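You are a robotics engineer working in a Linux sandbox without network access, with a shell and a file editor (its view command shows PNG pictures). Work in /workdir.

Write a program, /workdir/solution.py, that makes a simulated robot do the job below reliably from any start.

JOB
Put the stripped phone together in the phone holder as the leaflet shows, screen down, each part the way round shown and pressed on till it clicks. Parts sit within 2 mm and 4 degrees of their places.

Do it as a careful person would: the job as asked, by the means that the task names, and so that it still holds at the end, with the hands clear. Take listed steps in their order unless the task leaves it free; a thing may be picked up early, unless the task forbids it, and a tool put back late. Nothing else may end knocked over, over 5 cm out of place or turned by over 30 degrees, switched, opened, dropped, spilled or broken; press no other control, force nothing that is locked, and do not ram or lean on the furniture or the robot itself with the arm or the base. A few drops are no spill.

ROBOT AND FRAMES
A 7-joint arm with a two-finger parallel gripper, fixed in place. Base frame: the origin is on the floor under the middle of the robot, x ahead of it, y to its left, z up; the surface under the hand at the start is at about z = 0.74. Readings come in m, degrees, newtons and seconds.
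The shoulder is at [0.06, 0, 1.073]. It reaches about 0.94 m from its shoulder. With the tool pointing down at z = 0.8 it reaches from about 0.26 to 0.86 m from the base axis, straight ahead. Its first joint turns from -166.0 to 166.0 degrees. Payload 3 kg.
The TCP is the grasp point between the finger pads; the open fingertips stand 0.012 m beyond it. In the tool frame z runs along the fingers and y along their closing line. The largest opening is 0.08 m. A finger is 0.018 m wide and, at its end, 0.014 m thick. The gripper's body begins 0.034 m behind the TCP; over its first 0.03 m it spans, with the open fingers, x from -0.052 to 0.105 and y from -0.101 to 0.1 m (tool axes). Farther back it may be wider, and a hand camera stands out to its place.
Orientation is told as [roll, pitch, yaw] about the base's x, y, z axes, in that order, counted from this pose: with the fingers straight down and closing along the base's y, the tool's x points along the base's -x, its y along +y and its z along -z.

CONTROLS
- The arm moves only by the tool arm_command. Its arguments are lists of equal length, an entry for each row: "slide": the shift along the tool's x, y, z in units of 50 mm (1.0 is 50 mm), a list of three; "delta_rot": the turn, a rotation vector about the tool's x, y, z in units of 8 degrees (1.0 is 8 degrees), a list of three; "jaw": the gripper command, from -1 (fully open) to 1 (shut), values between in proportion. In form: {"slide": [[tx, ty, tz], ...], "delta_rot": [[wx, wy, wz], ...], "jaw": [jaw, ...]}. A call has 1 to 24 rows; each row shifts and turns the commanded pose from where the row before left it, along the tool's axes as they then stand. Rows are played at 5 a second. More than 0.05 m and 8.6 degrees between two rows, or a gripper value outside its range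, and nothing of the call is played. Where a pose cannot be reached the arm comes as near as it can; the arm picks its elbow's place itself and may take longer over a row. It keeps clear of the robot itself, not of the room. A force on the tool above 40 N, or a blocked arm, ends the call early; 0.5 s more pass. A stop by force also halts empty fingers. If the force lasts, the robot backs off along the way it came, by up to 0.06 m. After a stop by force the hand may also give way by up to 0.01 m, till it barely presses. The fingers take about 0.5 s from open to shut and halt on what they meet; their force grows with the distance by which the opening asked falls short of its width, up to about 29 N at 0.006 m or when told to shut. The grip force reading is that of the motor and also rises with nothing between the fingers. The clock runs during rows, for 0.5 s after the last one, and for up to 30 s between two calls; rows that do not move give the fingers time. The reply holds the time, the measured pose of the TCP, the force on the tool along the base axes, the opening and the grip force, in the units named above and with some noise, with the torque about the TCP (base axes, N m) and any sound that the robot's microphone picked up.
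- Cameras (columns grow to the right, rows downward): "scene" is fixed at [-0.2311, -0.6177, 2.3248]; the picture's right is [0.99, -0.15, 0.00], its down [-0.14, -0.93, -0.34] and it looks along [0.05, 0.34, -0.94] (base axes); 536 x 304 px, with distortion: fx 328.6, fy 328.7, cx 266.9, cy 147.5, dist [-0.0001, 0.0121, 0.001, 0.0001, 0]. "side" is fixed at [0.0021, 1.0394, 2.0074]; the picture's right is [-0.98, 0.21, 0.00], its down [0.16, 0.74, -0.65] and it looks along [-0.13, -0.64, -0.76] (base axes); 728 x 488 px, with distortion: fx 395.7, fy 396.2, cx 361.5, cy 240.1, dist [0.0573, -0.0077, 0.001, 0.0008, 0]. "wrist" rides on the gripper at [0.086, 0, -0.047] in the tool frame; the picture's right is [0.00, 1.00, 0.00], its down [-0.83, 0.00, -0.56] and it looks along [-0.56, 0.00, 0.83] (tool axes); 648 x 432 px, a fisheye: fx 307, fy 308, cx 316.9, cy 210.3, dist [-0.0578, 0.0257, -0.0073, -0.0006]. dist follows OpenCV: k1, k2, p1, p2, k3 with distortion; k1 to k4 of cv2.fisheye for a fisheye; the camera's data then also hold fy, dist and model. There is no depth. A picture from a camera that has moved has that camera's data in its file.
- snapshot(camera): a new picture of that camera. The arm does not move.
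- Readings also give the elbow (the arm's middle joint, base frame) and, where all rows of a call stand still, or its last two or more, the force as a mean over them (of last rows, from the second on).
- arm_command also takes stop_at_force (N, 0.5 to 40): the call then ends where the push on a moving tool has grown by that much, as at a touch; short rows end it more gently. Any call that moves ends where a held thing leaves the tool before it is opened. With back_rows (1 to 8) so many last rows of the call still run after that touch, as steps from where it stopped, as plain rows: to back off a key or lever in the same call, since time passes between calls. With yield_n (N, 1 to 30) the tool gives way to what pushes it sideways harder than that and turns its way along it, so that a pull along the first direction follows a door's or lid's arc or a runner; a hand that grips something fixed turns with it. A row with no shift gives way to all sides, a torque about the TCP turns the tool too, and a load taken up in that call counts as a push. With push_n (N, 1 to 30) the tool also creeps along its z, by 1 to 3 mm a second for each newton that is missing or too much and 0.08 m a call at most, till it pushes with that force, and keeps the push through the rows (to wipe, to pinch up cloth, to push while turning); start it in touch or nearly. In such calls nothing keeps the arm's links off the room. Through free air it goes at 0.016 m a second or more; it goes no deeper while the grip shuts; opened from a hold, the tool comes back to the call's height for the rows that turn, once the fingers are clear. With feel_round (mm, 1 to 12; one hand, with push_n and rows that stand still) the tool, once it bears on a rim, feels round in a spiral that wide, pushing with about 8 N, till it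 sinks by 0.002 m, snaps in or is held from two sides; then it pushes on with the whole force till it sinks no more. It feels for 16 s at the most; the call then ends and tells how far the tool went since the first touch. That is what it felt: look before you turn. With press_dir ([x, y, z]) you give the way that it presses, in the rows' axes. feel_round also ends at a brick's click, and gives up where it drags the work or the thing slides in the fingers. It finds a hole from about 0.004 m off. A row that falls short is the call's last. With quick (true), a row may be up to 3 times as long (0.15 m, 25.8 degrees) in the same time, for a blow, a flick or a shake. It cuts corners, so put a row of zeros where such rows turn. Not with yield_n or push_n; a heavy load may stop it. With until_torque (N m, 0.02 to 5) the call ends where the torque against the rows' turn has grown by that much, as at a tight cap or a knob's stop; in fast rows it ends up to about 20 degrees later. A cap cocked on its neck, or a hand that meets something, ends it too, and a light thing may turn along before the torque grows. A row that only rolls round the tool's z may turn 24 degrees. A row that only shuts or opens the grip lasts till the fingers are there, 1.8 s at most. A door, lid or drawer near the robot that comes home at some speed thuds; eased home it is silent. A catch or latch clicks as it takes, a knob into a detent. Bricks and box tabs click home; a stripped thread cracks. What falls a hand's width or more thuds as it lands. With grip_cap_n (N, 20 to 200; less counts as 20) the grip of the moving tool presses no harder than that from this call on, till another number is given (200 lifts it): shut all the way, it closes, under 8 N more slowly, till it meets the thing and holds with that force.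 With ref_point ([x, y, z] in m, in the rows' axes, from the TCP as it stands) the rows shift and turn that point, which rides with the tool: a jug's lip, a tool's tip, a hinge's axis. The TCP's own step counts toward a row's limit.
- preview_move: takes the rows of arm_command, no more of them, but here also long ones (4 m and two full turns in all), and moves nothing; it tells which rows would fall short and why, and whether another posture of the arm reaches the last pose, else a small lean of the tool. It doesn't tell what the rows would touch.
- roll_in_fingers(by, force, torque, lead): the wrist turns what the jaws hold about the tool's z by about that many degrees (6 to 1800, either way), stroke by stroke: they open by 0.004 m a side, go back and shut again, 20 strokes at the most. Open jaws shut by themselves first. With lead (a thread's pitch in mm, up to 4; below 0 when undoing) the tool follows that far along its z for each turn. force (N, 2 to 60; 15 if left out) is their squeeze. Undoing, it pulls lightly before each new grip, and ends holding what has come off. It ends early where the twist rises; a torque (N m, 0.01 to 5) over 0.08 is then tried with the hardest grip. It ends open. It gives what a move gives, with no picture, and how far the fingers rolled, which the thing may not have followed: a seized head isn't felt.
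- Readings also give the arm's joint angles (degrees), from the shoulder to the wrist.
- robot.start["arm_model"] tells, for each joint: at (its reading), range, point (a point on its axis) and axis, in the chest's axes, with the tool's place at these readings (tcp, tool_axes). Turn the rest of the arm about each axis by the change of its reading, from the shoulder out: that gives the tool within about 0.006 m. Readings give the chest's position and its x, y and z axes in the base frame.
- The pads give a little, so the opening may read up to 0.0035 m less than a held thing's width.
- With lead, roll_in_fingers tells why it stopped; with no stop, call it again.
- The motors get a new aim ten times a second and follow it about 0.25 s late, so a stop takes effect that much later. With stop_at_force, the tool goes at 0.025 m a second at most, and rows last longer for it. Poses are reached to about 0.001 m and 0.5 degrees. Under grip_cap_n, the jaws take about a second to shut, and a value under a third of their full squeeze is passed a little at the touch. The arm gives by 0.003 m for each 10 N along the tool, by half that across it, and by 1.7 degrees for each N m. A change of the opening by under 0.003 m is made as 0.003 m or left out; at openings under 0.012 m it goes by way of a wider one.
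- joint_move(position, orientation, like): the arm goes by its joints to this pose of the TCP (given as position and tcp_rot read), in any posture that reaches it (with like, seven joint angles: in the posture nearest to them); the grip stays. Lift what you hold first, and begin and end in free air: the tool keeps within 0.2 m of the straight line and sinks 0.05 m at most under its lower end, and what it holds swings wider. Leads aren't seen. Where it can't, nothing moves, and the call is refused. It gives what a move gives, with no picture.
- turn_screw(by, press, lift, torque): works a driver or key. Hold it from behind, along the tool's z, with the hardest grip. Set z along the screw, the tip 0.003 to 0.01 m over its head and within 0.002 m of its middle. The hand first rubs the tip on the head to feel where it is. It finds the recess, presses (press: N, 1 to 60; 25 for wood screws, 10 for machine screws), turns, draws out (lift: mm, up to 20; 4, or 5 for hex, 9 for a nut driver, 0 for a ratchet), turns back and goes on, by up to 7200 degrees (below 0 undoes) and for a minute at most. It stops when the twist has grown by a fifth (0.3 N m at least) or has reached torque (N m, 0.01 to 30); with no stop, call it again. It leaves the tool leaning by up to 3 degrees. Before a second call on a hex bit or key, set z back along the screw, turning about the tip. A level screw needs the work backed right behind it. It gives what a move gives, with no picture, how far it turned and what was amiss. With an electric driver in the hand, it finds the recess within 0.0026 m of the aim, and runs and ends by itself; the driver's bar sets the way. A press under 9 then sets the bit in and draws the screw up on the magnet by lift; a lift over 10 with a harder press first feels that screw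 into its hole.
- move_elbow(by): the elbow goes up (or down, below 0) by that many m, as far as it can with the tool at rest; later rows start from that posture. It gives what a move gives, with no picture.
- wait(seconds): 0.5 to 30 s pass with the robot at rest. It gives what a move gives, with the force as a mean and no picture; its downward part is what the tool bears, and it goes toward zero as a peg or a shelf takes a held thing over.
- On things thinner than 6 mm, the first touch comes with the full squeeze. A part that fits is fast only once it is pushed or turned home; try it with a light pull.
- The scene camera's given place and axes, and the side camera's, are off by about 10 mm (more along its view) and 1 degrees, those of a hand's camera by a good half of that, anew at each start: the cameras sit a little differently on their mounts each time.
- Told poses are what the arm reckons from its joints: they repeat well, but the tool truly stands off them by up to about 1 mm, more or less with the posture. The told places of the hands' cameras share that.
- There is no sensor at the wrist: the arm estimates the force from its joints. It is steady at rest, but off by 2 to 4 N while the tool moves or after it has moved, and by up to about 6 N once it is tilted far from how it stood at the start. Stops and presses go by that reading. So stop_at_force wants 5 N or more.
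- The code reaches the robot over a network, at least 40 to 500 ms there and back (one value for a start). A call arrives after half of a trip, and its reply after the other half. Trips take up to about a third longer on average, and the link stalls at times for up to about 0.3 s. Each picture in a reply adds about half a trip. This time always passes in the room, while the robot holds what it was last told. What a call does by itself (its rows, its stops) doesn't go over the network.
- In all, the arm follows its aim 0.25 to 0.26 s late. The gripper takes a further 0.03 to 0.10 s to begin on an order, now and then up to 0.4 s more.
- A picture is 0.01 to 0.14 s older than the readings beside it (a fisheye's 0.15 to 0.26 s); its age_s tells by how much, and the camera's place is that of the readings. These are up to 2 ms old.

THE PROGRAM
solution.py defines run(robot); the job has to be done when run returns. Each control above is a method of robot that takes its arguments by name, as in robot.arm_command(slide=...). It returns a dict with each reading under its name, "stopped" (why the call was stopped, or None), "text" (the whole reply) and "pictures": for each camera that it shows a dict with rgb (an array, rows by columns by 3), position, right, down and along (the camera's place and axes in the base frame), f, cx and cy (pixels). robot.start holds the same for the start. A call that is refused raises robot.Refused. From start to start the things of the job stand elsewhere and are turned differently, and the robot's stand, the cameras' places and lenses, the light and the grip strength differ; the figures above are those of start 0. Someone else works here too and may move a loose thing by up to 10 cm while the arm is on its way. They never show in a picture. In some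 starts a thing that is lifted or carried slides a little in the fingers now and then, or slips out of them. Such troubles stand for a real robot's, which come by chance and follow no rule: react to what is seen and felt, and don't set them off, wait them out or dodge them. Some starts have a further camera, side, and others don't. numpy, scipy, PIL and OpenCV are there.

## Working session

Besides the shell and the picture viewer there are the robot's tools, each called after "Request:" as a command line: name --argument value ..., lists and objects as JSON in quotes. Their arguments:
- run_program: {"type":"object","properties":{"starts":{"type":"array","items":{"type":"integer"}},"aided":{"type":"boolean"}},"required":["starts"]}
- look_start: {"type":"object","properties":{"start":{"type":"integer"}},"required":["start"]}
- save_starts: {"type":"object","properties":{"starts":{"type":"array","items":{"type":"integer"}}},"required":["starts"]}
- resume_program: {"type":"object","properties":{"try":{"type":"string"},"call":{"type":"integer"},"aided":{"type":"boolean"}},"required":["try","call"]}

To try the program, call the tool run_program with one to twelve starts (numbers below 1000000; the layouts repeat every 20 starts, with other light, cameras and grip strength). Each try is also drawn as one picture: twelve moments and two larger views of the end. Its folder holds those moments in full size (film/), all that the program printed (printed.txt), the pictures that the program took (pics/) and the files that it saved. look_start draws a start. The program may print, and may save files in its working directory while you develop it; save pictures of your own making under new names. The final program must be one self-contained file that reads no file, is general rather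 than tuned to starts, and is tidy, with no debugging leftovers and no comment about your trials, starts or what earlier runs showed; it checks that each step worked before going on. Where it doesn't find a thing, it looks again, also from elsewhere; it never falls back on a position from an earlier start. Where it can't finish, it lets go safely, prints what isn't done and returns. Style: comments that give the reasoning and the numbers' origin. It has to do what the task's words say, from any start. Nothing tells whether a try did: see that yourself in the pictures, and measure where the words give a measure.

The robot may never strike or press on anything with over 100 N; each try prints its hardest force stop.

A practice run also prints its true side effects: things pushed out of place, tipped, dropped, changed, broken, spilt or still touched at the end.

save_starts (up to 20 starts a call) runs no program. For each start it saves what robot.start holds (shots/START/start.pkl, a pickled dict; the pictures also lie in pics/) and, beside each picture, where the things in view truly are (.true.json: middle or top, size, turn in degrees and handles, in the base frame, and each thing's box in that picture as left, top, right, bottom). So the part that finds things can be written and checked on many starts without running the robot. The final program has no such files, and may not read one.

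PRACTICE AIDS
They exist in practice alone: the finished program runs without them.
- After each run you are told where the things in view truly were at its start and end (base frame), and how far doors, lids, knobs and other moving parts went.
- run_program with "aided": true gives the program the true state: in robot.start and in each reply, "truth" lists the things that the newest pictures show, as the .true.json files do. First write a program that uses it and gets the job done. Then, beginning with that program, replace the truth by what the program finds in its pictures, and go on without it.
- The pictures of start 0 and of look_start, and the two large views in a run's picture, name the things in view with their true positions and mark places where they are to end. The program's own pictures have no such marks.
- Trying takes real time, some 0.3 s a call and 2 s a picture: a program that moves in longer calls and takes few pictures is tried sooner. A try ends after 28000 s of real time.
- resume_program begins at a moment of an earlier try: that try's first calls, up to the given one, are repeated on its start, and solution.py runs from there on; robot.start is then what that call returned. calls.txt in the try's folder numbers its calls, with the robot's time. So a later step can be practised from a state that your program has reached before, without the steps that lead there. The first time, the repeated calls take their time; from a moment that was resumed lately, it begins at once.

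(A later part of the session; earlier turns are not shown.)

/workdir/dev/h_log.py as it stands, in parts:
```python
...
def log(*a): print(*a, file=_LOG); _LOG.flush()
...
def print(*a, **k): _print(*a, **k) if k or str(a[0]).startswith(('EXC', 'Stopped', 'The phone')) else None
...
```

```bash
cd /workdir; ls runs | tail -5; ls runs/030* | head -30; cat dev/brief.sh; cat dev/h_log.py; cat dev/h_x.py; cat dev/build.py
```

```text
030_start117
030_start12
030_start18
030_start8
030_start9
runs/030_start100:
calls.txt
film
film.png
log.txt
meta.pkl
pics
printed.txt
solution.py

runs/030_start101:
calls.txt
film
film.png
log.txt
meta.pkl
pics
printed.txt
solution.py

runs/030_start102:
calls.txt
film
film.png
log.txt
meta.pkl
pics
printed.txt
solution.py

# brief.sh RUN : outcome lines with their troubles
for d in /workdir/runs/$1_*; do echo "$(basename $d): $(grep -c 'RESULT.*True' $d/log.txt) clicks; $(tail -1 $d/log.txt); $(grep ^holder $d/log.txt | cut -c7-140)"
awk '/^====/{t="";p=$2" "$3} /TROUBLE/{s=$0; sub(/ *TROUBLE /,"",s); sub(/the arm stopped: stopped in row [0-9]*: /,"",s); sub(/; the commanded.*one/,"",s); sub(/it has to be taken anew/,"anew",s); sub(/INJECTED drop/,"inj",s); t=t" | "substr(s,1,60)} /^OUTCOME/{print "  " substr($0,9) t; t=""} /RESULT.*True/{if(t!="" && '${2:-0}'){print "  " p t; t=""}}' $d/log.txt; done


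# ======================= development harness =======================
import pickle as _pk, time as _time, traceback as _tb, sys as _sys
np.set_printoptions(precision=2, suppress=True, linewidth=200)
_LOG = open('log.txt', 'w'); _META = []; _T0 = _time.time()
def log(*a): print(*a, file=_LOG); _LOG.flush()
def ps(m): return '[%.1f %.1f %.1f | %.1f %.1f %.1f]' % (*m[:3, 3], *Rotation.from_matrix(m[:3, :3]).as_euler('xyz', degrees=True)[::-1])
class _Robot:
    def __init__(s, r): s.r = r; s.start = r.start; s.Refused = r.Refused; s.n = 0; s.truth = r.start.get('truth'); s.known = {}; s.note(s.truth)
    def note(s, truth):
        for t in truth or []:
            if 'size' not in t or any(k in t['name'] for k in ('thumb','plug','controller')): continue
            new = (tuple(np.round(1e3 * np.array(t['centre']))), t['yaw'], t['tilt']); old = s.known.get(t['name'])
            if old and (norm(np.subtract(new[0], old[0])) > 0.5 or new[1:] != old[1:]): log('      truth', t['name'], [int(v) for v in new[0]], new[1:])
            s.known[t['name']] = new
    def __getattr__(s, name):
        def call(**kw):
            s.n += 1; r = getattr(s.r, name)(**kw)
            if name == 'snapshot': s.truth = r.get('truth'); s.note(s.truth)
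            extra = [l for l in r['text'].split('\n') if l.split(':')[0] not in ('t','position','tcp_rot','force','moment','grip_width','grip_force','joint angles','elbow','chest position','chest axes','stops so far','mean force') and not l.startswith('joints allow')]
            if name != 'snapshot' and extra: log('      #%d %s: %s' % (s.n, name, ' | '.join(extra)))
            return r
        return call
_look = Arm.look
def _look2(s):
    v = _look(s); v.n = s.robot.n
    _META.append(dict(n=s.robot.n, tool=s.here, opening=s.opening, mount=s.mount, truth=s.robot.truth, label=s.__dict__.pop('label', _sys._getframe(2 if _sys._getframe(1).f_code.co_name == 'look_at' else 1).f_code.co_name), part=_STATE.get('part'), extra=s.__dict__.pop('extra', _STATE['job'].state(_STATE['P']) if 'job' in _STATE else {})))
    _pk.dump(_META, open('meta.pkl', 'wb')); return v
Arm.look = _look2
_STATE = {}
_mp = Job.mount_part
def _mp2(s, part):
    _STATE.update(part=part.name, P=part, job=s); return _mp(s, part)
Job.mount_part = _mp2
_print = print
def print(*a, **k): _print(*a, **k) if k or str(a[0]).startswith(('EXC', 'Stopped', 'The phone')) else None
_run = run
def run(robot):
    robot = _Robot(robot)
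    try: _run(robot)
    except Exception: log(_tb.format_exc()); print('EXC', _tb.format_exc().splitlines()[-1])
    log('calls', robot.n, 'time %.0f' % (_time.time() - _T0))
KEY={'frame':'phone frame','headphone module':'headphone','earpiece':'earpiece','coin motor':'coin','main board':'main board','camera':'square camera','charging board':'charging board','inner cover':'inner cover','loudspeaker':'loudspeaker','battery':'battery','back shell':'back shell'}
_F = {}
_place, _lower, _look_at = Job.place, Job.lower, Job.look_at
def _open_at(j, grip, poses, k):
    arm = j.arm; rows = []
    for t in poses[:k + 3]: rows.append(gap(arm.aim, t)); arm.aim = t
    rows = np.array(rows); op = 1 - min(80, arm.opening + 5) / 40
    arm.reply = arm.robot.arm_command(slide=(rows[:, :3] / 50).tolist(), delta_rot=(rows[:, 3:] / 8).tolist(), jaw=[arm.jaw] * (k + 1) + [op] * (len(rows) - k - 1))
    arm.jaw = op; arm.aim = arm.here
    raise Trouble('INJECTED drop')
def _place2(j, part, before):
    arm, rng = j.arm, _F['rng']
    if _F.get('fault') == 'drop':
        _F['fault'] = None
        target = raised(j.seat(part) @ inv(j.held), 20); poses = []; aim = arm.aim
        def fake(p, **k): poses.extend(p); arm.aim = p[-1]
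        arm.play = fake; top = max(j.clear, target[2, 3])
        arm.go(raised(aim, top - aim[2, 3]), still=0); n0 = len(poses); arm.go(raised(target, top - target[2, 3]), still=0); poses += [poses[-1]] * 2
        del arm.play; arm.aim = aim
        k = int(rng.integers(0, len(poses) - 2))
        if k >= n0: arm.play(poses[:n0]); poses = poses[n0:]; k -= n0
        _open_at(j, None, poses, k)
    return _place(j, part, before)
def _lower2(j, place, above):
    arm, rng = j.arm, _F['rng']
    if above == 6 and _F.get('fault') == 'low':
        _F['fault'] = None; t = raised(place @ inv(j.held), rng.uniform(6, 20))
        _open_at(j, None, [t] * 3, 0)
    if above == 6 and _F.get('fault') == 'miss':
        _F['fault'] = None; off = rng.choice([-1, 1]) * rng.uniform(2.5, 5); log('  INJECTED miss %.1f' % off)
        place = pose(*off * (place @ inv(j.held))[:3, 0]) @ place
    return _lower(j, place, above)
def _look_at2(j, point, distance, *a):
    if distance == 180 and j.floor: raise GiveUp('not found in the first overviews')
    return _look_at(j, point, distance, *a)
Job.place, Job.lower, Job.look_at = _place2, _lower2, _look_at2
FAULTS = ['drop', 'drop', 'drop', 'low', 'miss']
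def _run(robot):
    j = Job(robot); arm = j.arm; j.find_holder(); j.calibrate()
    _F['rng'] = rng = np.random.default_rng(int(abs(robot.start['position'][0]) * 1e4 + robot.start['pictures']['wrist']['rgb'].sum()))
    for part in PARTS:
        fault = _F['fault'] = rng.choice(FAULTS); n = robot.n
        try: j.mount_part(part); out = 'ok' if arm.clicked or part is PARTS[0] else 'ok-unclicked'
        except GiveUp as e:
            out = 'FAILED %s' % e
            if part is PARTS[0]: log('OUTCOME', part.name, fault, out); return
            with suppress(Trouble): j.let_go(part)
            j.done.append(part)
        t = [v for k, v in robot.known.items() if KEY[part.name] in k]
        log('OUTCOME %-16s %-4s calls %d-%d %s %s' % (part.name, fault, n, robot.n, out, t[0][1:] if t and out != 'ok' else ''))
    arm.go(raised(arm.aim, 100))
import glob,sys,re
t=''.join(open(f).read() for f in sorted(glob.glob('/workdir/src/*.py')))
clean=''.join(l for l in t.splitlines(True) if not l.rstrip().endswith('#dbg'))
open('/workdir/dev/prog.py','w').write(clean)
if len(sys.argv)>1:
    if sys.argv[1]=='-': open('/workdir/solution.py','w').write(clean)
    else: open('/workdir/solution.py','w').write(t+''.join(open(f).read() for f in sys.argv[1:]))
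```

```bash
cd /workdir; bash dev/brief.sh 030 1 | head -80
```

```text
030_start100: 10 clicks; calls 576 time 711;  [577.8 -85.1 740.5 | -90.0 0.0 0.0] mount [ 2.98 -3.47 -2.98 -0.07 -0.1   0.22] 11 [0.21 0.45 0.28 0.14 0.16 0.07]
  headphone module | anew 148
030_start101: 10 clicks; calls 494 time 695;  [468.9 419.7 740.5 | -45.0 0.0 0.0] mount [-2.79 -5.21  7.84 -0.17 -0.23 -0.33] 11 [0.28 0.35 0.24 0.16 0.08 0.07]
030_start102: 10 clicks; calls 553 time 728;  [433.4 384.0 740.3 | -45.0 0.0 0.0] mount [-6.31 -1.17  4.45 -0.23  0.22 -0.07] 11 [0.24 0.14 0.27 0.19 0.11 0.06]
  inner cover | the held thing left the tool 390
030_start111: 10 clicks; calls 502 time 734;  [362.1 384.1 740.5 | -45.0 0.0 0.0] mount [-7.05 -0.94 -4.17 -0.06  0.11  0.32] 11 [0.31 0.31 0.35 0.14 0.11 0.09]
030_start113: 10 clicks; calls 637 time 857;  [469.2 560.7 740.1 | -45.0 0.0 0.0] mount [-0.84  1.65 -2.69 -0.13 -0.13 -0.11] 10 [0.43 0.39 0.18 0.16 0.12 0.07]
  headphone module | anew 108
  inner cover | anew 396
  loudspeaker 467 | anew 489
030_start114: 10 clicks; calls 654 time 868;  [539.4 348.9 740.3 | -45.0 0.0 0.0] mount [-4.29  0.25  1.75 -0.09 -0.53  0.43] 11 [0.28 0.44 0.28 0.17 0.15 0.09]
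  headphone module | anew 95
  main board | the held thing left the tool 262
  inner cover | the held thing left the tool 413 | it has not gone home 433 | anew 455
030_start116: 10 clicks; calls 467 time 636;  [433.2 454.9 739.9 | -45.1 0.0 0.0] mount [ 3.48  0.87 -6.88 -0.85  0.   -0.07] 11 [0.37 0.33 0.36 0.17 0.1  0.06]
030_start117: 10 clicks; calls 585 time 751;  [469.1 560.9 740.4 | -45.1 0.0 0.0] mount [-2.39 -1.34  0.59 -0.05  0.4  -0.22] 10 [0.6  0.48 0.34 0.16 0.12 0.11]
  inner cover | anew 353
  loudspeaker 416 | anew 433
030_start12: 10 clicks; calls 505 time 678;  [504.5 384.0 739.8 | -45.1 0.0 0.0] mount [ 4.57 -0.22  7.83  0.25 -0.31 -0.01] 11 [0.61 0.63 0.34 0.27 0.25 0.08]
030_start18: 10 clicks; calls 543 time 665;  [504.2 525.3 740.5 | -45.1 0.0 0.0] mount [ 0.35  2.67 -0.31 -0.06 -0.36  0.  ] 10 [0.42 0.36 0.32 0.23 0.15 0.06]
  earpiece 126 | it has slid in the fingers 143
030_start8: 10 clicks; calls 589 time 791;  [468.3 278.0 740.2 | -45.0 0.0 0.0] mount [ 1.54 -2.48  1.99 -0.75  0.5  -0.4 ] 11 [0.55 0.25 0.18 0.24 0.11 0.14]
  camera 246 | it has slid in the fingers 267
  loudspeaker 427 | it has slid in the fingers 444
030_start9: 10 clicks; calls 540 time 710;  [575.2 453.9 739.7 | -45.1 0.0 0.0] mount [-2.35 -9.34  6.79 -0.28 -0.16 -0.03] 10 [0.44 0.28 0.31 0.19 0.14 0.06]
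  headphone module | anew 90
```

```bash
cd /workdir; for s in 100 113 114 9; do echo "--- $s"; awk '/==== headphone/{p=1} /==== earpiece/{p=0} p' runs/030_start$s/log.txt | cut -c1-220 | head -24; done
```

```text
--- 100
==== headphone module 117
  overview -235 -15 0.78(-168 -122) 0.74(-167 -122) 0.72(-250 -125) 0.72(-250 -125) 0.49(-208 -124) 0.47(-208 -125) 0.46(-208 -123) 0.42(-209 -124)
  inspect [-167.6 -121.9 10.8 | 98.2 0.0 0.0] ['0.67', '0.64']
  recognised None 0.99
  inspect [-249.6 -125.1 10.8 | -98.2 0.0 0.0] ['0.76', '0.75']
  inspect [-251.0 -127.2 10.8 | 96.8 0.0 0.0] ['0.67', '0.65']
  recognised None 1.09
  inspect [-208.1 -123.8 10.8 | -106.4 0.0 0.0] ['0.87', '0.69']
  inspect [-208.3 -126.0 10.8 | 0.9 0.0 0.0] ['0.84', '0.67']
  recognised ('[-208.7 -125.8 11.4 | 2.1 -0.0 -0.0]', '0.89') 1.73
  grip 90 [0.0 -0.0 -0.2 | 90.0 0.0 0.0] opening 20.5 True spare 381
  descent 4.9:-0 2.1:-0 -0.1:0  [0.23 0.49 0.07]
  gripped 11.5 of 12.5, 19 N, load -1
      truth headphone module [453, 124, 755] (-89.0, 5)
  in hand [ 0.    0.05 -2.03] [ 0.59 -2.09 -0.16] 0.77
  TROUBLE it has to be taken anew 148
  lay aside [0.0 -105.0 0.0 | -0.0 0.0 0.0]
  down [-0.27  0.17 -0.05  0.3   0.    0.12] 14.6:0 13.6:0 12.5:1 10.6:0 9.4:-0 8.7:-1 7.5:-0 6.6:-0 4.4:0 3.8:1 3.7:3 3.0:5 
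      truth headphone module [474, -84, 742] (-90.0, 0)
  inspect [0.0 -105.0 0.0 | 0.0 0.0 0.0] ['0.88', '0.67']
  recognised ('[-0.3 -103.8 -0.2 | 0.6 0.0 -0.0]', '0.83') 1.70
  again [-0.4 -103.8 -0.1 | 0.2 0.0 -1.0] 0.85
  grip 90 [0.0 0.0 -0.2 | 90.0 0.0 0.0] opening 20.5 True spare 363
  descent 17.6:0 14.3:-0 12.5:-0 10.0:-1 8.0:0 5.0:1 2.3:0 0.5:1  [-0.01 -0.06 -0.51]
--- 113
==== headphone module 72
  overview -235 -15 0.78(-181 -104) 0.74(-181 -106) 0.69(-263 -100) 0.66(-182 -105) 0.52(-222 -103) 0.51(-222 -104) 0.47(-221 -103) 0.42(-221 -104)
  inspect [-180.9 -104.3 10.8 | 85.7 0.0 0.0] ['0.53', '0.51']
  recognised None 0.95
  inspect [-263.0 -100.0 10.8 | -111.4 0.0 0.0] ['0.41', '0.39']
  inspect [-264.6 -102.1 10.8 | 91.6 0.0 0.0] ['0.42', '0.42']
  recognised None 0.83
  inspect [-222.1 -103.1 10.8 | -85.7 0.0 0.0] ['0.87', '0.59']
  inspect [-222.4 -104.2 10.8 | -1.5 0.0 0.0] ['0.87', '0.62']
  recognised ('[-222.5 -103.9 11.0 | -2.7 0.0 0.0]', '0.96') 1.83
  grip 90 [-0.0 -0.0 -0.2 | 90.0 0.0 0.0] opening 20.5 True spare 130
  descent 3.5:3 1.3:0 0.3:2  [ 0.28  0.39 -0.27]
  gripped 11.7 of 12.5, 18 N, load 3
      truth headphone module [237, 644, 755] (-48.0, 11)
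  in hand [-0.03 -0.18 -2.27] [-0.39 -7.92 -0.04] 0.82
  TROUBLE it has to be taken anew 108
  lay aside [0.0 -105.0 0.0 | 0.0 0.0 0.0]
  down [ 0.03 -0.13 -0.86  0.    0.    0.12] 13.8:0 12.9:0 11.7:-0 10.6:-1 8.5:-0 7.9:-1 6.8:-1 5.7:0 4.5:1 3.9:3 3.9:6 
      truth headphone module [394, 486, 742] (-44.0, 0)
  inspect [0.0 -105.0 0.0 | 0.0 0.0 0.0] ['0.89', '0.71']
  recognised ('[0.1 -105.0 0.2 | 0.3 0.0 0.0]', '0.86') 1.75
  again [-0.0 -105.0 0.1 | 0.1 0.5 -0.7] 0.80
  grip 90 [-0.0 0.0 -0.2 | 90.0 0.0 0.0] opening 20.5 True spare 202
  descent 18.2:-1 15.3:-1 13.1:0 9.9:0 7.7:0 5.4:-0 3.3:1 1.1:2 1.1:3  [-0.37  0.08 -1.07]
--- 114
==== headphone module 71
  overview -235 -15 0.75(-223 -150) 0.74(-182 -156) 0.72(-224 -151) 0.71(-264 -145) 0.52(-222 -151) 0.47(-223 -152) 0.44(-222 -150) 0.41(-275 10)
  inspect [-223.2 -150.1 10.8 | -130.9 0.0 0.0] ['0.89', '0.60']
  inspect [-222.6 -152.9 10.8 | -6.0 0.0 0.0] ['0.84', '0.58']
  recognised ('[-222.8 -153.0 11.5 | -7.9 0.1 -0.0]', '0.89') 1.73
  grip 90 [-0.0 -0.0 -0.2 | 90.0 0.0 0.0] opening 20.5 True spare 341
  descent 3.9:1 1.8:2 0.0:2  [ 0.37 -0.72 -0.01]
  gripped 11.6 of 12.5, 19 N, load 2
      truth headphone module [275, 398, 755] (-51.0, 6)
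  in hand [-0.02  0.13 -1.75] [0.02 3.44 0.24] 0.79
  TROUBLE it has to be taken anew 95
  lay aside [0.0 -105.0 0.0 | -0.0 0.0 0.0]
  down [-0.1   0.36 -0.04  0.    0.    0.17] 14.2:0 13.2:0 11.2:0 10.2:-0 9.4:-0 8.1:0 6.9:-0 5.8:0 5.0:0 3.1:0 3.0:3 3.0:5 
      truth headphone module [466, 274, 742] (-43.0, 0)
  inspect [0.0 -105.0 0.0 | -0.0 0.0 0.0] ['0.88', '0.69']
  recognised ('[0.6 -104.8 0.4 | 2.3 -0.0 -0.0]', '0.83') 1.70
  again [0.6 -104.6 0.0 | 2.3 -0.1 -0.2] 0.84
  grip 90 [0.0 -0.0 -0.2 | 90.0 0.0 0.0] opening 20.5 True spare 301
  descent 18.2:1 15.0:1 12.9:1 10.7:1 7.7:0 5.9:0 2.5:0 0.3:1 0.3:1  [ 0.54 -0.31 -0.25]
  gripped 11.4 of 12.5, 19 N, load 2
      truth headphone module [466, 274, 742] (-44.0, 0)
  in hand [-0.07  0.16 -0.01] [-3.14  1.4  -0.09] 0.82
      truth headphone module [513, 399, 783] (-46.0, 0)
  watch [-0.01 -0.11 -0.11] [ 0.08 -1.18  0.05] 0.82 opening 11.4
--- 9
==== headphone module 72
  overview -235 -15 0.74(-221 -134) 0.72(-260 -123) 0.72(-182 -147) 0.69(-182 -147) 0.49(-221 -135) 0.44(-221 -136) 0.41(-221 -134) 0.36(-249 31)
  inspect [-221.4 -134.0 10.8 | -130.9 0.0 0.0] ['0.88', '0.62']
  inspect [-221.3 -137.2 10.8 | -16.7 0.0 0.0] ['0.85', '0.66']
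  recognised ('[-221.1 -137.1 11.3 | -16.6 -0.0 -0.0]', '0.90') 1.75
  grip 90 [0.0 0.0 -0.2 | 90.0 0.0 0.0] opening 20.5 True spare 220
  descent 4.5:1 2.3:2 0.4:2  [ 0.12 -0.11 -0.37]
  gripped 11.5 of 12.5, 16 N, load 1
      truth headphone module [322, 514, 755] (-61.0, 5)
  in hand [-0.04 -0.12 -1.71] [-1.1   2.76  0.1 ] 0.76
  TROUBLE it has to be taken anew 90
  lay aside [0.0 -105.0 0.0 | -0.0 0.0 0.0]
  down [-0.12  0.36 -0.65 -0.1   0.1  -0.12] 14.3:0 12.3:0 11.4:0 10.5:1 9.5:0 8.7:0 6.3:0 5.6:0 4.2:1 3.8:3 3.7:6 
      truth headphone module [499, 380, 742] (-45.0, 0)
  inspect [0.0 -105.0 0.0 | -0.0 0.0 0.0] ['0.85', '0.67']
  recognised ('[-0.2 -106.5 0.5 | 0.4 0.0 -0.0]', '0.80') 1.67
  again [-0.2 -106.5 0.4 | 0.1 0.3 -1.7] 0.80
  grip 90 [0.0 0.0 -0.2 | 90.0 0.0 0.0] opening 20.5 True spare 208
  descent 17.5:0 14.8:0 12.7:-0 9.4:0 7.5:1 4.5:0 2.3:-0 0.2:-0  [-0.06 -0.17 -0.22]
  gripped 11.5 of 12.5, 20 N, load 0
      truth headphone module [499, 381, 743] (-44.0, 1)
  in hand [-0.01 -0.1  -0.24] [-1.76  0.19  0.2 ] 0.73
      truth headphone module [549, 506, 782] (-44.0, 0)
  watch [ 0.01 -0.02 -0.1 ] [-1.06 -0.5   0.21] 0.92 opening 11.2
```

```bash
cd /workdir; for s in 102 114; do echo "--- $s"; awk '/==== inner/{p=1} /==== loud/{p=0} p' runs/030_start$s/log.txt | cut -c1-260 ; done
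```

```text
--- 102
==== inner cover 377
      truth phone frame [433, 384, 760] (-45.0, 0)
      truth narrow charging board [471, 347, 763] (-45.0, 0)
  inspect [-262.8 58.1 10.7 | 10.6 0.0 0.0] ['0.90', '0.75']
  recognised ('[-263.2 58.3 10.6 | 10.5 0.0 0.1]', '0.92') 1.82
  grip 180 [0.0 -0.0 0.3 | 180.0 0.0 0.0] opening 64.2 True spare 145
  descent 3.6:1 0.4:1 -0.5:0  [ 0.08 -0.07  0.49]
  gripped 55.7 of 56.2, 19 N, load 1
      truth inner cover [288, 612, 753] (-34.0, 1)
  in hand [-0.47  0.03 -0.6 ] [-0.52 -0.38  0.26] 0.91
      #390 arm_command: stopped in row 1: the held thing left the tool; the commanded pose is now the measured one
  TROUBLE the arm stopped: stopped in row 1: the held thing left the tool; the commanded pose is now the measured one 390
      truth inner cover [288, 612, 753] (-35.0, 0)
  inspect [-262.9 58.0 10.8 | 10.4 0.0 0.0] ['0.90', '0.74']
  recognised ('[-263.5 57.8 10.9 | 10.5 0.3 -0.0]', '0.93') 1.83
  grip 180 [-0.0 0.0 0.3 | 180.0 0.0 0.0] opening 64.2 True spare 145
  descent 3.4:1 1.2:2 0.2:1  [ 0.61  0.14 -0.18]
  gripped 55.7 of 56.2, 18 N, load 1
  in hand [ 0.05 -0.01  0.05] [ 0.01 -0.14  0.13] 0.88
      truth inner cover [407, 412, 785] (-45.0, 0)
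  watch [-0.14  0.    0.03] [ 0.   -0.11  0.02] 0.97 opening 55.7
  holder at hover [ 0.24 -0.18 -0.05  0.    0.    0.03] 0.98
  down [-0.15 -0.72 -1.29  0.2  -0.   -0.3 ] 7.8:0 6.9:2 5.5:1 4.5:0 4.4:3 4.3:5 
      truth phone frame [434, 384, 760] (-45.0, 0)
      truth phone main board [412, 406, 762] (-45.0, 0)
      truth square camera [408, 410, 765] (-45.0, 0)
      truth inner cover [407, 411, 766] (-45.0, 0)
  watch [ 0.18  0.03 -0.12] [ 0.18 -0.29 -0.11] 0.92 opening 55.7
      #429 arm_command: heard: snap
  press 2.2:-0 1.5:1 1.4:4 1.3:7 1.1:11 1.0:13 0.0:14*
  RESULT inner cover proud 0.0 True
--- 114
==== inner cover 397
      truth narrow charging board [577, 312, 763] (-45.0, 0)
  inspect [-260.2 28.0 10.9 | -7.4 0.0 0.0] ['0.91', '0.77']
  recognised ('[-259.6 28.4 11.1 | -7.8 0.3 -0.1]', '0.94') 1.86
  grip 180 [-0.0 -0.0 0.3 | 180.0 0.0 0.0] opening 64.2 True spare 162
  descent 3.6:-0 0.2:-1 0.2:-0  [ 0.31 -0.34 -0.24]
  gripped 55.7 of 56.2, 19 N, load 2
      truth inner cover [376, 553, 754] (-53.0, 1)
  in hand [-0.08 -0.06 -0.54] [ 1.36 -0.63  0.39] 0.86
      #413 arm_command: stopped in row 9: the held thing left the tool; the commanded pose is now the measured one
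  TROUBLE the arm stopped: stopped in row 9: the held thing left the tool; the commanded pose is now the measured one 413
  press 2.6:3 2.5:5 2.4:7 2.3:10 2.2:11 2.2:14 2.1:16 2.1:18 2.0:21 2.0:25 2.0:27 1.9:29 1.9:32
  RESULT inner cover proud 1.9 False
  TROUBLE it has not gone home 433
      truth phone main board [519, 370, 762] (-45.0, 0)
      truth inner cover [517, 384, 766] (-43.0, 7)
  inspect [-37.8 0.0 22.2 | 0.2 0.0 0.0] ['0.64', '0.54']
  recognised ('[-41.1 9.0 23.7 | 2.1 0.6 -6.7]', '0.85') 1.28
  again [-41.1 9.0 23.9 | 2.2 0.6 -6.9] 0.83
  grip 180 [0.0 0.0 0.3 | 180.0 0.0 0.0] opening 64.2 False spare 177
  descent 17.6:1 15.5:0 12.8:0 9.6:1 7.7:0 4.2:1 2.6:1 0.6:2  [ 0.53 -0.36 -0.7 ]
  gripped 55.7 of 56.2, 19 N, load 1
      truth inner cover [517, 385, 767] (-43.0, 7)
  in hand [-0.71 -0.   -0.93] [ 0.57 -0.33  0.15] 0.93
  TROUBLE it has to be taken anew 455
  lay aside [0.0 -105.0 0.0 | -0.0 0.0 0.0]
  down [ 0.17 -0.21  0.6   0.    0.   -0.05] 14.0:-0 13.0:0 11.9:0 9.7:-0 8.9:-1 7.8:-0 6.9:-0 6.0:0 3.8:1 2.9:0 2.4:2 2.4:6 
      truth inner cover [465, 275, 742] (-45.0, 0)
  inspect [0.0 -105.0 0.0 | -0.0 0.0 0.0] ['0.75', '0.53']
  recognised ('[-0.2 -104.9 0.1 | 0.2 0.0 -0.0]', '0.89') 1.64
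  again [-0.3 -104.9 0.0 | 0.2 0.1 0.1] 0.89
  grip 180 [0.0 -0.0 0.3 | 180.0 0.0 0.0] opening 64.2 True spare 302
  descent 18.2:1 15.2:2 12.6:2 10.6:2 7.4:2 5.5:2 3.2:2 -0.4:2 -0.4:2  [-0.05  0.25  0.39]
  gripped 55.7 of 56.2, 20 N, load 1
  in hand [-0.26 -0.01 -0.2 ] [ 0.17  0.12 -0.06] 0.85
      truth inner cover [512, 376, 785] (-45.0, 0)
  watch [-0.02  0.01  0.03] [-0.01 -0.15 -0.  ] 0.91 opening 55.7
  holder at hover [ 0.08  0.06 -0.18  0.    0.   -0.06] 0.96
  down [ 0.18 -0.28 -1.74 -0.2   0.2   0.14] 8.3:0 7.2:1 6.0:1 4.8:0 4.7:5 
      truth inner cover [513, 376, 766] (-45.0, 0)
  watch [ 0.08  0.03 -0.12] [ 0.17 -0.13 -0.08] 0.85 opening 55.7
      #522 arm_command: heard: snap
  press 2.7:0 1.8:3 1.7:6 1.6:8 1.5:10 1.4:13 0.3:13*
  RESULT inner cover proud 0.3 True
```

```bash
cd /workdir; ls runs | cut -d_ -f1 | uniq -c | tr '\n' ' '; echo; cat runs/030_start114/printed.txt; python - <<'E'
import glob,re,ast
KEY={'frame':'phone frame','headphone module':'headphone','earpiece':'earpiece','coin motor':'coin','main board':'main board','camera':'square camera','charging board':'charging board','inner cover':'inner cover','loudspeaker':'loudspeaker','battery':'battery','back shell':'back shell'}
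names=set()
for f in sorted(glob.glob('runs/*/log.txt')):
    cur=None; last={}
    for l in open(f):
        m=re.match(r'==== (.*?)( \d+)?$',l.strip())
        if m: cur=m.group(1)
        m=re.match(r'\s+truth (.*?) (\[.*?\]) (\(.*\))',l)
        if m:
            n=m.group(1); names.add(n); p=ast.literal_eval(m.group(2))
            k=[a for a,b in KEY.items() if b in n]
            order=list(KEY)
            if cur in order and (not k or order.index(k[0])>order.index(cur)): print(f,cur,'->',n,p,m.group(3))
print(names)
E
```

```text
      1 002       1 003       1 004       1 005       1 006       1 007       1 008       1 009       1 010       1 011       1 012       2 013       8 014       6 015       1 016       1 017       1 018      12 019       1 020       1 021       1 022       1 023       1 024       1 025       1 026       5 027       4 028       4 029      12 030 
The phone is put together.
runs/019_start12/log.txt headphone module -> coin motor [191, 460, 753] (-37.0, 0)
runs/019_start19/log.txt earpiece -> long loudspeaker [493, 572, 754] (-56.0, 0)
runs/019_start3/log.txt earpiece -> small parts rest [339, 518, 748] (-35.0, 0)
runs/019_start4/log.txt earpiece -> square camera [332, 374, 754] (-33.0, 0)
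runs/019_start4/log.txt main board -> square camera [332, 375, 754] (-33.0, 0)
runs/028_start12/log.txt earpiece -> phone main board [254, 514, 753] (-37.0, 0)
runs/028_start12/log.txt earpiece -> square camera [290, 384, 754] (-38.0, 0)
runs/028_start12/log.txt earpiece -> narrow charging board [322, 463, 753] (-38.0, 0)
runs/028_start12/log.txt earpiece -> long loudspeaker [378, 535, 754] (-38.0, 0)
runs/028_start12/log.txt camera -> narrow charging board [322, 462, 753] (-38.0, 0)
runs/028_start12/log.txt camera -> inner cover [314, 584, 753] (-38.0, 0)
runs/028_start12/log.txt camera -> small parts rest [296, 495, 748] (-38.0, 0)
runs/028_start12/log.txt camera -> narrow charging board [321, 462, 753] (-38.0, 0)
runs/028_start18/log.txt main board -> long loudspeaker [394, 648, 754] (-39.0, 0)
runs/029_start3/log.txt earpiece -> long loudspeaker [419, 561, 754] (-35.0, 0)
runs/029_start3/log.txt coin motor -> phone main board [308, 547, 753] (-34.0, 0)
runs/029_start3/log.txt coin motor -> square camera [356, 437, 747] (-1.0, 180)
runs/029_start3/log.txt coin motor -> narrow charging board [377, 501, 753] (-35.0, 0)
runs/029_start3/log.txt coin motor -> inner cover [363, 621, 753] (-34.0, 0)
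runs/029_start3/log.txt coin motor -> long loudspeaker [429, 576, 754] (-34.0, 0)
runs/029_start3/log.txt coin motor -> small parts rest [351, 530, 748] (-34.0, 0)
runs/029_start4/log.txt earpiece -> narrow charging board [358, 455, 753] (-33.0, 0)
runs/029_start4/log.txt earpiece -> narrow charging board [358, 455, 754] (-35.0, 1)
runs/029_start4/log.txt earpiece -> narrow charging board [442, 297, 742] (-135.0, 0)
runs/029_start4/log.txt earpiece -> narrow charging board [443, 297, 742] (-135.0, 0)
runs/029_start4/log.txt earpiece -> narrow charging board [442, 297, 742] (-133.0, 0)
runs/029_start4/log.txt earpiece -> narrow charging board [443, 297, 742] (-133.0, 0)
runs/029_start4/log.txt earpiece -> narrow charging board [443, 298, 742] (-133.0, 0)
runs/029_start4/log.txt earpiece -> narrow charging board [444, 298, 742] (-133.0, 0)
runs/029_start4/log.txt earpiece -> narrow charging board [445, 298, 742] (-133.0, 0)
runs/029_start4/log.txt earpiece -> narrow charging board [446, 300, 743] (-130.0, 1)
runs/029_start4/log.txt coin motor -> narrow charging board [425, 321, 742] (57.0, 0)
runs/029_start4/log.txt main board -> narrow charging board [425, 320, 742] (54.0, 0)
runs/029_start5/log.txt earpiece -> narrow charging board [358, 599, 753] (-57.0, 0)
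runs/029_start6/log.txt headphone module -> phone main board [235, 536, 753] (-52.0, 0)
runs/029_start6/log.txt earpiece -> coin motor [160, 499, 753] (-52.0, 0)
runs/029_start6/log.txt earpiece -> phone main board [236, 536, 753] (-52.0, 0)
runs/029_start6/log.txt earpiece -> square camera [239, 400, 754] (-52.0, 0)
runs/029_start6/log.txt earpiece -> narrow charging board [289, 469, 753] (-52.0, 0)
runs/029_start6/log.txt earpiece -> inner cover [311, 589, 753] (-52.0, 0)
runs/029_start6/log.txt earpiece -> long loudspeaker [361, 526, 754] (-52.0, 0)
runs/029_start6/log.txt earpiece -> small parts rest [272, 507, 748] (-52.0, 0)
runs/029_start6/log.txt main board -> square camera [238, 400, 754] (-52.0, 0)
runs/029_start6/log.txt main board -> narrow charging board [288, 469, 753] (-52.0, 0)
runs/029_start6/log.txt main board -> long loudspeaker [360, 526, 754] (-52.0, 0)
runs/029_start6/log.txt main board -> small parts rest [271, 506, 748] (-52.0, 0)
runs/030_start12/log.txt earpiece -> inner cover [314, 584, 753] (-38.0, 0)
runs/030_start12/log.txt coin motor -> square camera [290, 384, 754] (-37.0, 0)
{'phone back shell', 'phone frame', 'small parts rest', 'long loudspeaker', 'grilled earpiece', 'headphone module', 'inner cover', 'new thumb stick', 'square camera', 'coin motor', 'narrow charging board', 'flat battery', 'small plug', 'worn thumb stick', 'phone main board'}
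```

```bash
cd /workdir; python - <<'E'
import glob,re,collections
D=collections.defaultdict(list)
for f in sorted(glob.glob('runs/02[89]*/log.txt')+glob.glob('runs/030*/log.txt')):
    cur=None
    for l in open(f):
        m=re.match(r'==== (.*?)( \d+)?$',l.strip())
        if m: cur=m.group(1)
        m=re.match(r"\s+recognised \('\[(\S+) (\S+) (\S+) \|.*', '(.*)'\) (\S+)",l)
        if m:
            x,y,z,s,me=map(float,m.groups())
            k='slot' if abs(z-10.8)<1.5 and abs(x)>120 else 'mat' if z<1.5 else 'frame' if abs(x)<70 and abs(y)<35 else 'other'
            D[cur,k,f[5:8]].append(s)
for k in sorted(D): print(k,' '.join('%d'%(100*v) for v in sorted(D[k])))
E
grep -h "  check" runs/0[23]*/log.txt | sort -k6 | awk '{print $NF}' | sort | uniq -c | tr '\n' ' '
```

```text
('back shell', 'frame', '029') 51 53 69 69 78 80 80 81 81 83 83 86
('back shell', 'mat', '029') 55 85 85 91 92 94
('back shell', 'slot', '028') 72 74 90 93
('back shell', 'slot', '029') 64 89 92 92 93
('back shell', 'slot', '030') 79 83 86 86 86 88 88 89 92 93 93 95
('battery', 'frame', '029') 80
('battery', 'other', '029') 94
('battery', 'slot', '028') 80 87 99
('battery', 'slot', '029') 91 91 96 99
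('battery', 'slot', '030') 85 89 92 92 93 93 93 94 95 95 96 97
('camera', 'frame', '029') 51 55
('camera', 'mat', '029') 64
('camera', 'mat', '030') 78
('camera', 'other', '029') 50 51 78
('camera', 'other', '030') 71
('camera', 'slot', '028') 70 70 72 76
('camera', 'slot', '029') 84 92
('camera', 'slot', '030') 69 73 73 74 74 75 76 77 77 79 85
('charging board', 'frame', '029') 63 63 64 64 68
('charging board', 'mat', '029') 77 78 80 81 81 82 83 84 84 85 85
('charging board', 'other', '028') 60
('charging board', 'other', '029') 78
('charging board', 'slot', '028') 68 76 84 86
('charging board', 'slot', '029') 80 85 87
('charging board', 'slot', '030') 76 79 80 81 82 83 83 84 85 85 86 87
('coin motor', 'frame', '029') 57 84
('coin motor', 'mat', '028') 59
('coin motor', 'mat', '029') 54 95
('coin motor', 'other', '028') 59
('coin motor', 'other', '029') 50 51 52 52 53 53 55 56 59 59 59 59 60 60 62 63 64 64 65 65 66 68 72 73 75 100
('coin motor', 'slot', '028') 72 73 82
('coin motor', 'slot', '029') 50 74 75 80 81 83
('coin motor', 'slot', '030') 66 70 73 76 77 78 79 80 81 84 84 85
('earpiece', 'frame', '029') 51 51 65
('earpiece', 'mat', '028') 92
('earpiece', 'mat', '029') 52 53 55 56 59 60 62 62 64 67 67 98
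('earpiece', 'mat', '030') 71
('earpiece', 'other', '028') 50
('earpiece', 'other', '029') 50 52 52 53 53 54 54 54 55 55 59 59 67 75 76 82 97
('earpiece', 'slot', '028') 72 87 88 88
('earpiece', 'slot', '029') 51 51 60 61 61 73 84 86 88
('earpiece', 'slot', '030') 71 85 87 88 88 88 89 89 89 89 89 91
('frame', 'frame', '029') 71 75 77
('frame', 'mat', '028') 81
('frame', 'mat', '029') 75 83
('frame', 'mat', '030') 77 83
('frame', 'other', '029') 77
('frame', 'slot', '028') 65 72 77 81
('frame', 'slot', '029') 79 80 82 84
('frame', 'slot', '030') 74 75 75 78 78 80 81 81 82 82 83 86
('headphone module', 'frame', '028') 51 56
('headphone module', 'frame', '029') 50 86 86
('headphone module', 'mat', '028') 85
('headphone module', 'mat', '030') 80 83 83 86
('headphone module', 'other', '028') 65
('headphone module', 'slot', '028') 64 84 93
('headphone module', 'slot', '029') 86 91 93 95
('headphone module', 'slot', '030') 81 89 89 90 91 92 92 93 93 94 96 96
('inner cover', 'frame', '028') 94
('inner cover', 'frame', '030') 85
('inner cover', 'mat', '030') 89 94 96
('inner cover', 'other', '029') 88 88
('inner cover', 'slot', '028') 65 84 92 94
('inner cover', 'slot', '029') 91 93 95 96 96
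('inner cover', 'slot', '030') 87 92 92 92 93 93 94 94 94 95 96 96 96
('loudspeaker', 'frame', '029') 52 55 87
('loudspeaker', 'mat', '029') 64 95
('loudspeaker', 'mat', '030') 93 94 94
('loudspeaker', 'other', '029') 97
('loudspeaker', 'slot', '028') 85 91 97
('loudspeaker', 'slot', '029') 93 93 95 96
('loudspeaker', 'slot', '030') 85 87 91 93 95 95 96 96 96 97 98 99
('main board', 'frame', '029') 78 78 78 83
('main board', 'mat', '030') 81
('main board', 'other', '029') 78 83 83
('main board', 'slot', '028') 68 70 82 87
('main board', 'slot', '029') 80 84 87 88 88
('main board', 'slot', '030') 76 79 79 81 82 82 82 84 85 86 86 88
      1 0.26       1 0.50       1 0.71       1 0.72       1 0.73       2 0.77       2 0.78       2 0.79       1 0.80       2 0.81       3 0.82       2 0.83       2 0.84       2 0.85       1 0.89 
```

```bash
cd /workdir; cat dev/sub.py; cp -r src dev/src_v2; cd dev; cat > /tmp/ed1.py <<'E'
import sys; sys.path.insert(0,'/workdir/dev')
from sub import *
E
grep -n "still=0\|\.go(" ../src/*.py | grep -v dbg | cut -c1-170
```

```text
def sub(p,*pairs):
    p='/workdir/src/'+p; t=open(p).read()
    for a,b in pairs:
        assert t.count(a)==1,(t.count(a),a)
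        t=t.replace(a,b)
    open(p,'w').write(t)
def between(p,a,b,new):
    p='/workdir/src/'+p; t=open(p).read(); i=t.index(a); j=t.index(b,i) if b else len(t)
    open(p,'w').write(t[:i]+new+t[j:])
../src/d_arm.py:124:            self.go(raised(self.aim, height - self.aim[2, 3]), still=0)
../src/d_arm.py:126:            self.go(raised(target, height - target[2, 3]), still=0)
../src/d_arm.py:127:        self.go(target)
../src/d_arm.py:131:        self.go(target)
../src/e_job.py:312:        arm.go(raised(arm.aim, 9, up), step=3, still=0)
../src/e_job.py:359:        arm.go(raised(arm.aim, 20, -arm.aim[:3, 2]), step=5)
../src/e_job.py:428:        arm.go(raised(arm.here, max(5, home + 7 - arm.here[2, 3])), step=4, still=0)
../src/e_job.py:435:        arm.go(raised(arm.here, 20), step=5, still=0)
../src/e_job.py:507:            job.arm.go(raised(job.arm.aim, max(0, job.clear + 100 - job.arm.aim[2, 3])))
```

```bash
cd /workdir; bash dev/brief.sh 029 0 | cut -c1-330
```

```text
029_start3: 5 clicks; calls 2843 time 4554;  [503.8 385.1 740.3 | -44.9 0.0 0.0] mount [-1.54 -0.23 -9.68 -0.23 -0.22 -0.22] 11 [0.43 0.3  0.61 0.22 0.16 0.05]
  frame            drop calls 29-150 ok  | inj 48 | anew 79
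  headphone module drop calls 150-317 FAILED not found in the first overviews (-117.0, 90) | inj 179 | it is not between the fingers 204
  earpiece         drop calls 317-555 ok  | inj 334 | it is not between the fingers 370 | it is not between the fingers 435 | anew 484
  coin motor       drop calls 555-1435 FAILED the coin motor could not be put in (-35.0, 90) | inj 572 | it is not between the fingers 618 | the fingers do not get down beside it 656 | it is not between the fingers 678 | it is not between the fingers 698 | it is not between the fingers 721 | it is not between the fingers 887 | i
  main board       drop calls 1435-1490 ok  | inj 1449
  camera           drop calls 1490-1598 FAILED not found in the first overviews (-1.0, 180)
  charging board   drop calls 1598-1672 ok  | inj 1613
  inner cover      miss calls 1672-1724 ok-unclicked (-45.0, 1)
  loudspeaker      drop calls 1724-1794 ok  | inj 1738
  battery          drop calls 1794-1871 ok  | inj 1811
  back shell       drop calls 1871-2842 FAILED the back shell could not be put in (-46.0, 4) | inj 1886 | anew 1925 | it has not gone home 1994 | it has slid in the fingers 2022 | it has not gone home 2080 | anew 2102 | it has not gone home 2169 | the fingers do not get down beside it 2244 | it has slid in the fingers 2294 | it 
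029_start4: 1 clicks; calls 3047 time 5189;  [504.3 384.2 740.4 | -45.1 0.0 0.0] mount [ 2.3   3.29  3.11  0.07 -0.09  0.88] 11 [0.43 0.29 0.46 0.23 0.14 0.05]
  frame            drop calls 29-112 ok  | inj 49
  headphone module low  calls 112-195 ok  | inj 140
  earpiece         miss calls 195-766 FAILED the earpiece could not be put in (-47.0, 2) | it has not gone home 246 | it is not between the fingers 290 | anew 317 | the fingers do not get down beside it 358 | it is not between the fingers 382 | it is not between the fingers 414 | the fingers do not get down beside it 437 | the f
  coin motor       drop calls 766-1519 FAILED the coin motor could not be put in (-44.0, 40) | inj 781 | anew 821 | it has slid in the fingers 864 | it is not between the fingers 947 | it is not between the fingers 967 | it is not between the fingers 986 | it is not between the fingers 1008 | it is not between the fingers 1029 |
  main board       miss calls 1519-1902 FAILED not found in the first overviews (-47.0, 0) | it has not gone home 1562 | it is not between the fingers 1585 | anew 1613 | the held thing left the tool 1651 | it has not gone home 1707
  camera           drop calls 1902-2167 FAILED not found in the first overviews (-24.0, 0) | inj 1917 | it is not between the fingers 2019
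  charging board   low  calls 2167-2350 FAILED not found in the first overviews (54.0, 0)
  inner cover      drop calls 2350-2553 FAILED not found in the first overviews (-44.0, 0) | inj 2365 | anew 2399 | it has not gone home 2469
  loudspeaker      drop calls 2553-2736 FAILED not found in the first overviews (-45.0, 0) | inj 2569 | it is not between the fingers 2597 | the fingers do not get down beside it 2626
  battery          miss calls 2736-2961 FAILED not found in the first overviews (-45.0, 7) | it has not gone home 2788
  back shell       low  calls 2961-3046 ok-unclicked (-45.0, 0) | inj 2982
029_start5: 7 clicks; calls 1605 time 2806;  [468.6 490.4 740.6 | -45.0 0.0 0.0] mount [ -0.5    0.67 -12.01  -0.31   0.55  -0.62] 11 [0.3  0.33 0.29 0.22 0.25 0.11]
  frame            drop calls 29-154 ok  | inj 46 | anew 77
  headphone module drop calls 154-275 FAILED not found in the first overviews (-30.0, 90) | inj 178
  earpiece         miss calls 275-742 FAILED the earpiece could not be put in (-41.0, 0) | it has not gone home 332 | it is not between the fingers 369 | it is not between the fingers 427 | the fingers do not get down beside it 459 | the fingers do not get down beside it 480 | the fingers do not get down beside it 508 | the fing
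  coin motor       low  calls 742-807 ok  | inj 758
  main board       drop calls 807-900 ok  | inj 821 | it is no longer held 847
  camera           drop calls 900-1061 FAILED not found in the first overviews (-121.0, 180) | inj 917
  charging board   drop calls 1061-1301 ok  | inj 1078 | it has not gone home 1143 | it is not between the fingers 1169 | it is not between the fingers 1196 | anew 1227
  inner cover      drop calls 1301-1357 ok  | inj 1316
  loudspeaker      drop calls 1357-1430 ok  | inj 1373
  battery          drop calls 1430-1513 ok  | inj 1446
  back shell       miss calls 1513-1604 ok  | it has not gone home 1551
029_start6: 7 clicks; calls 1560 time 2763;  [433.5 384.3 740.3 | -45.0 0.0 0.0] mount [ -4.24   0.5  -15.49  -0.14   0.09   0.13] 11 [0.37 0.38 0.22 0.15 0.08 0.11]
  frame            miss calls 29-121 ok  | it has not gone home 74
  headphone module low  calls 121-196 ok  | inj 149
  earpiece         drop calls 196-288 ok  | inj 217
  coin motor       drop calls 288-343 ok  | inj 305
  main board       drop calls 343-415 ok  | inj 358
  camera           drop calls 415-561 FAILED not found in the first overviews (-50.0, 0) | inj 433
  charging board   low  calls 561-966 ok  | inj 584 | the held thing left the tool 620 | it is not between the fingers 660 | it has slid in the fingers 690 | the force on the tool passed its limit at 40 N (the readings | the held thing left the tool 732 | it is not between the fingers 764 | the held thing left the tool 790 | it 
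  inner cover      drop calls 966-1067 FAILED not found in the first overviews (134.0, 180) | inj 980
  loudspeaker      drop calls 1067-1205 ok  | inj 1088 | anew 1138
  battery          drop calls 1205-1379 FAILED not found in the first overviews (-46.0, 34) | inj 1220
  back shell       drop calls 1379-1559 ok  | inj 1393 | it has slid in the fingers 1420 | it has not gone home 1488
```

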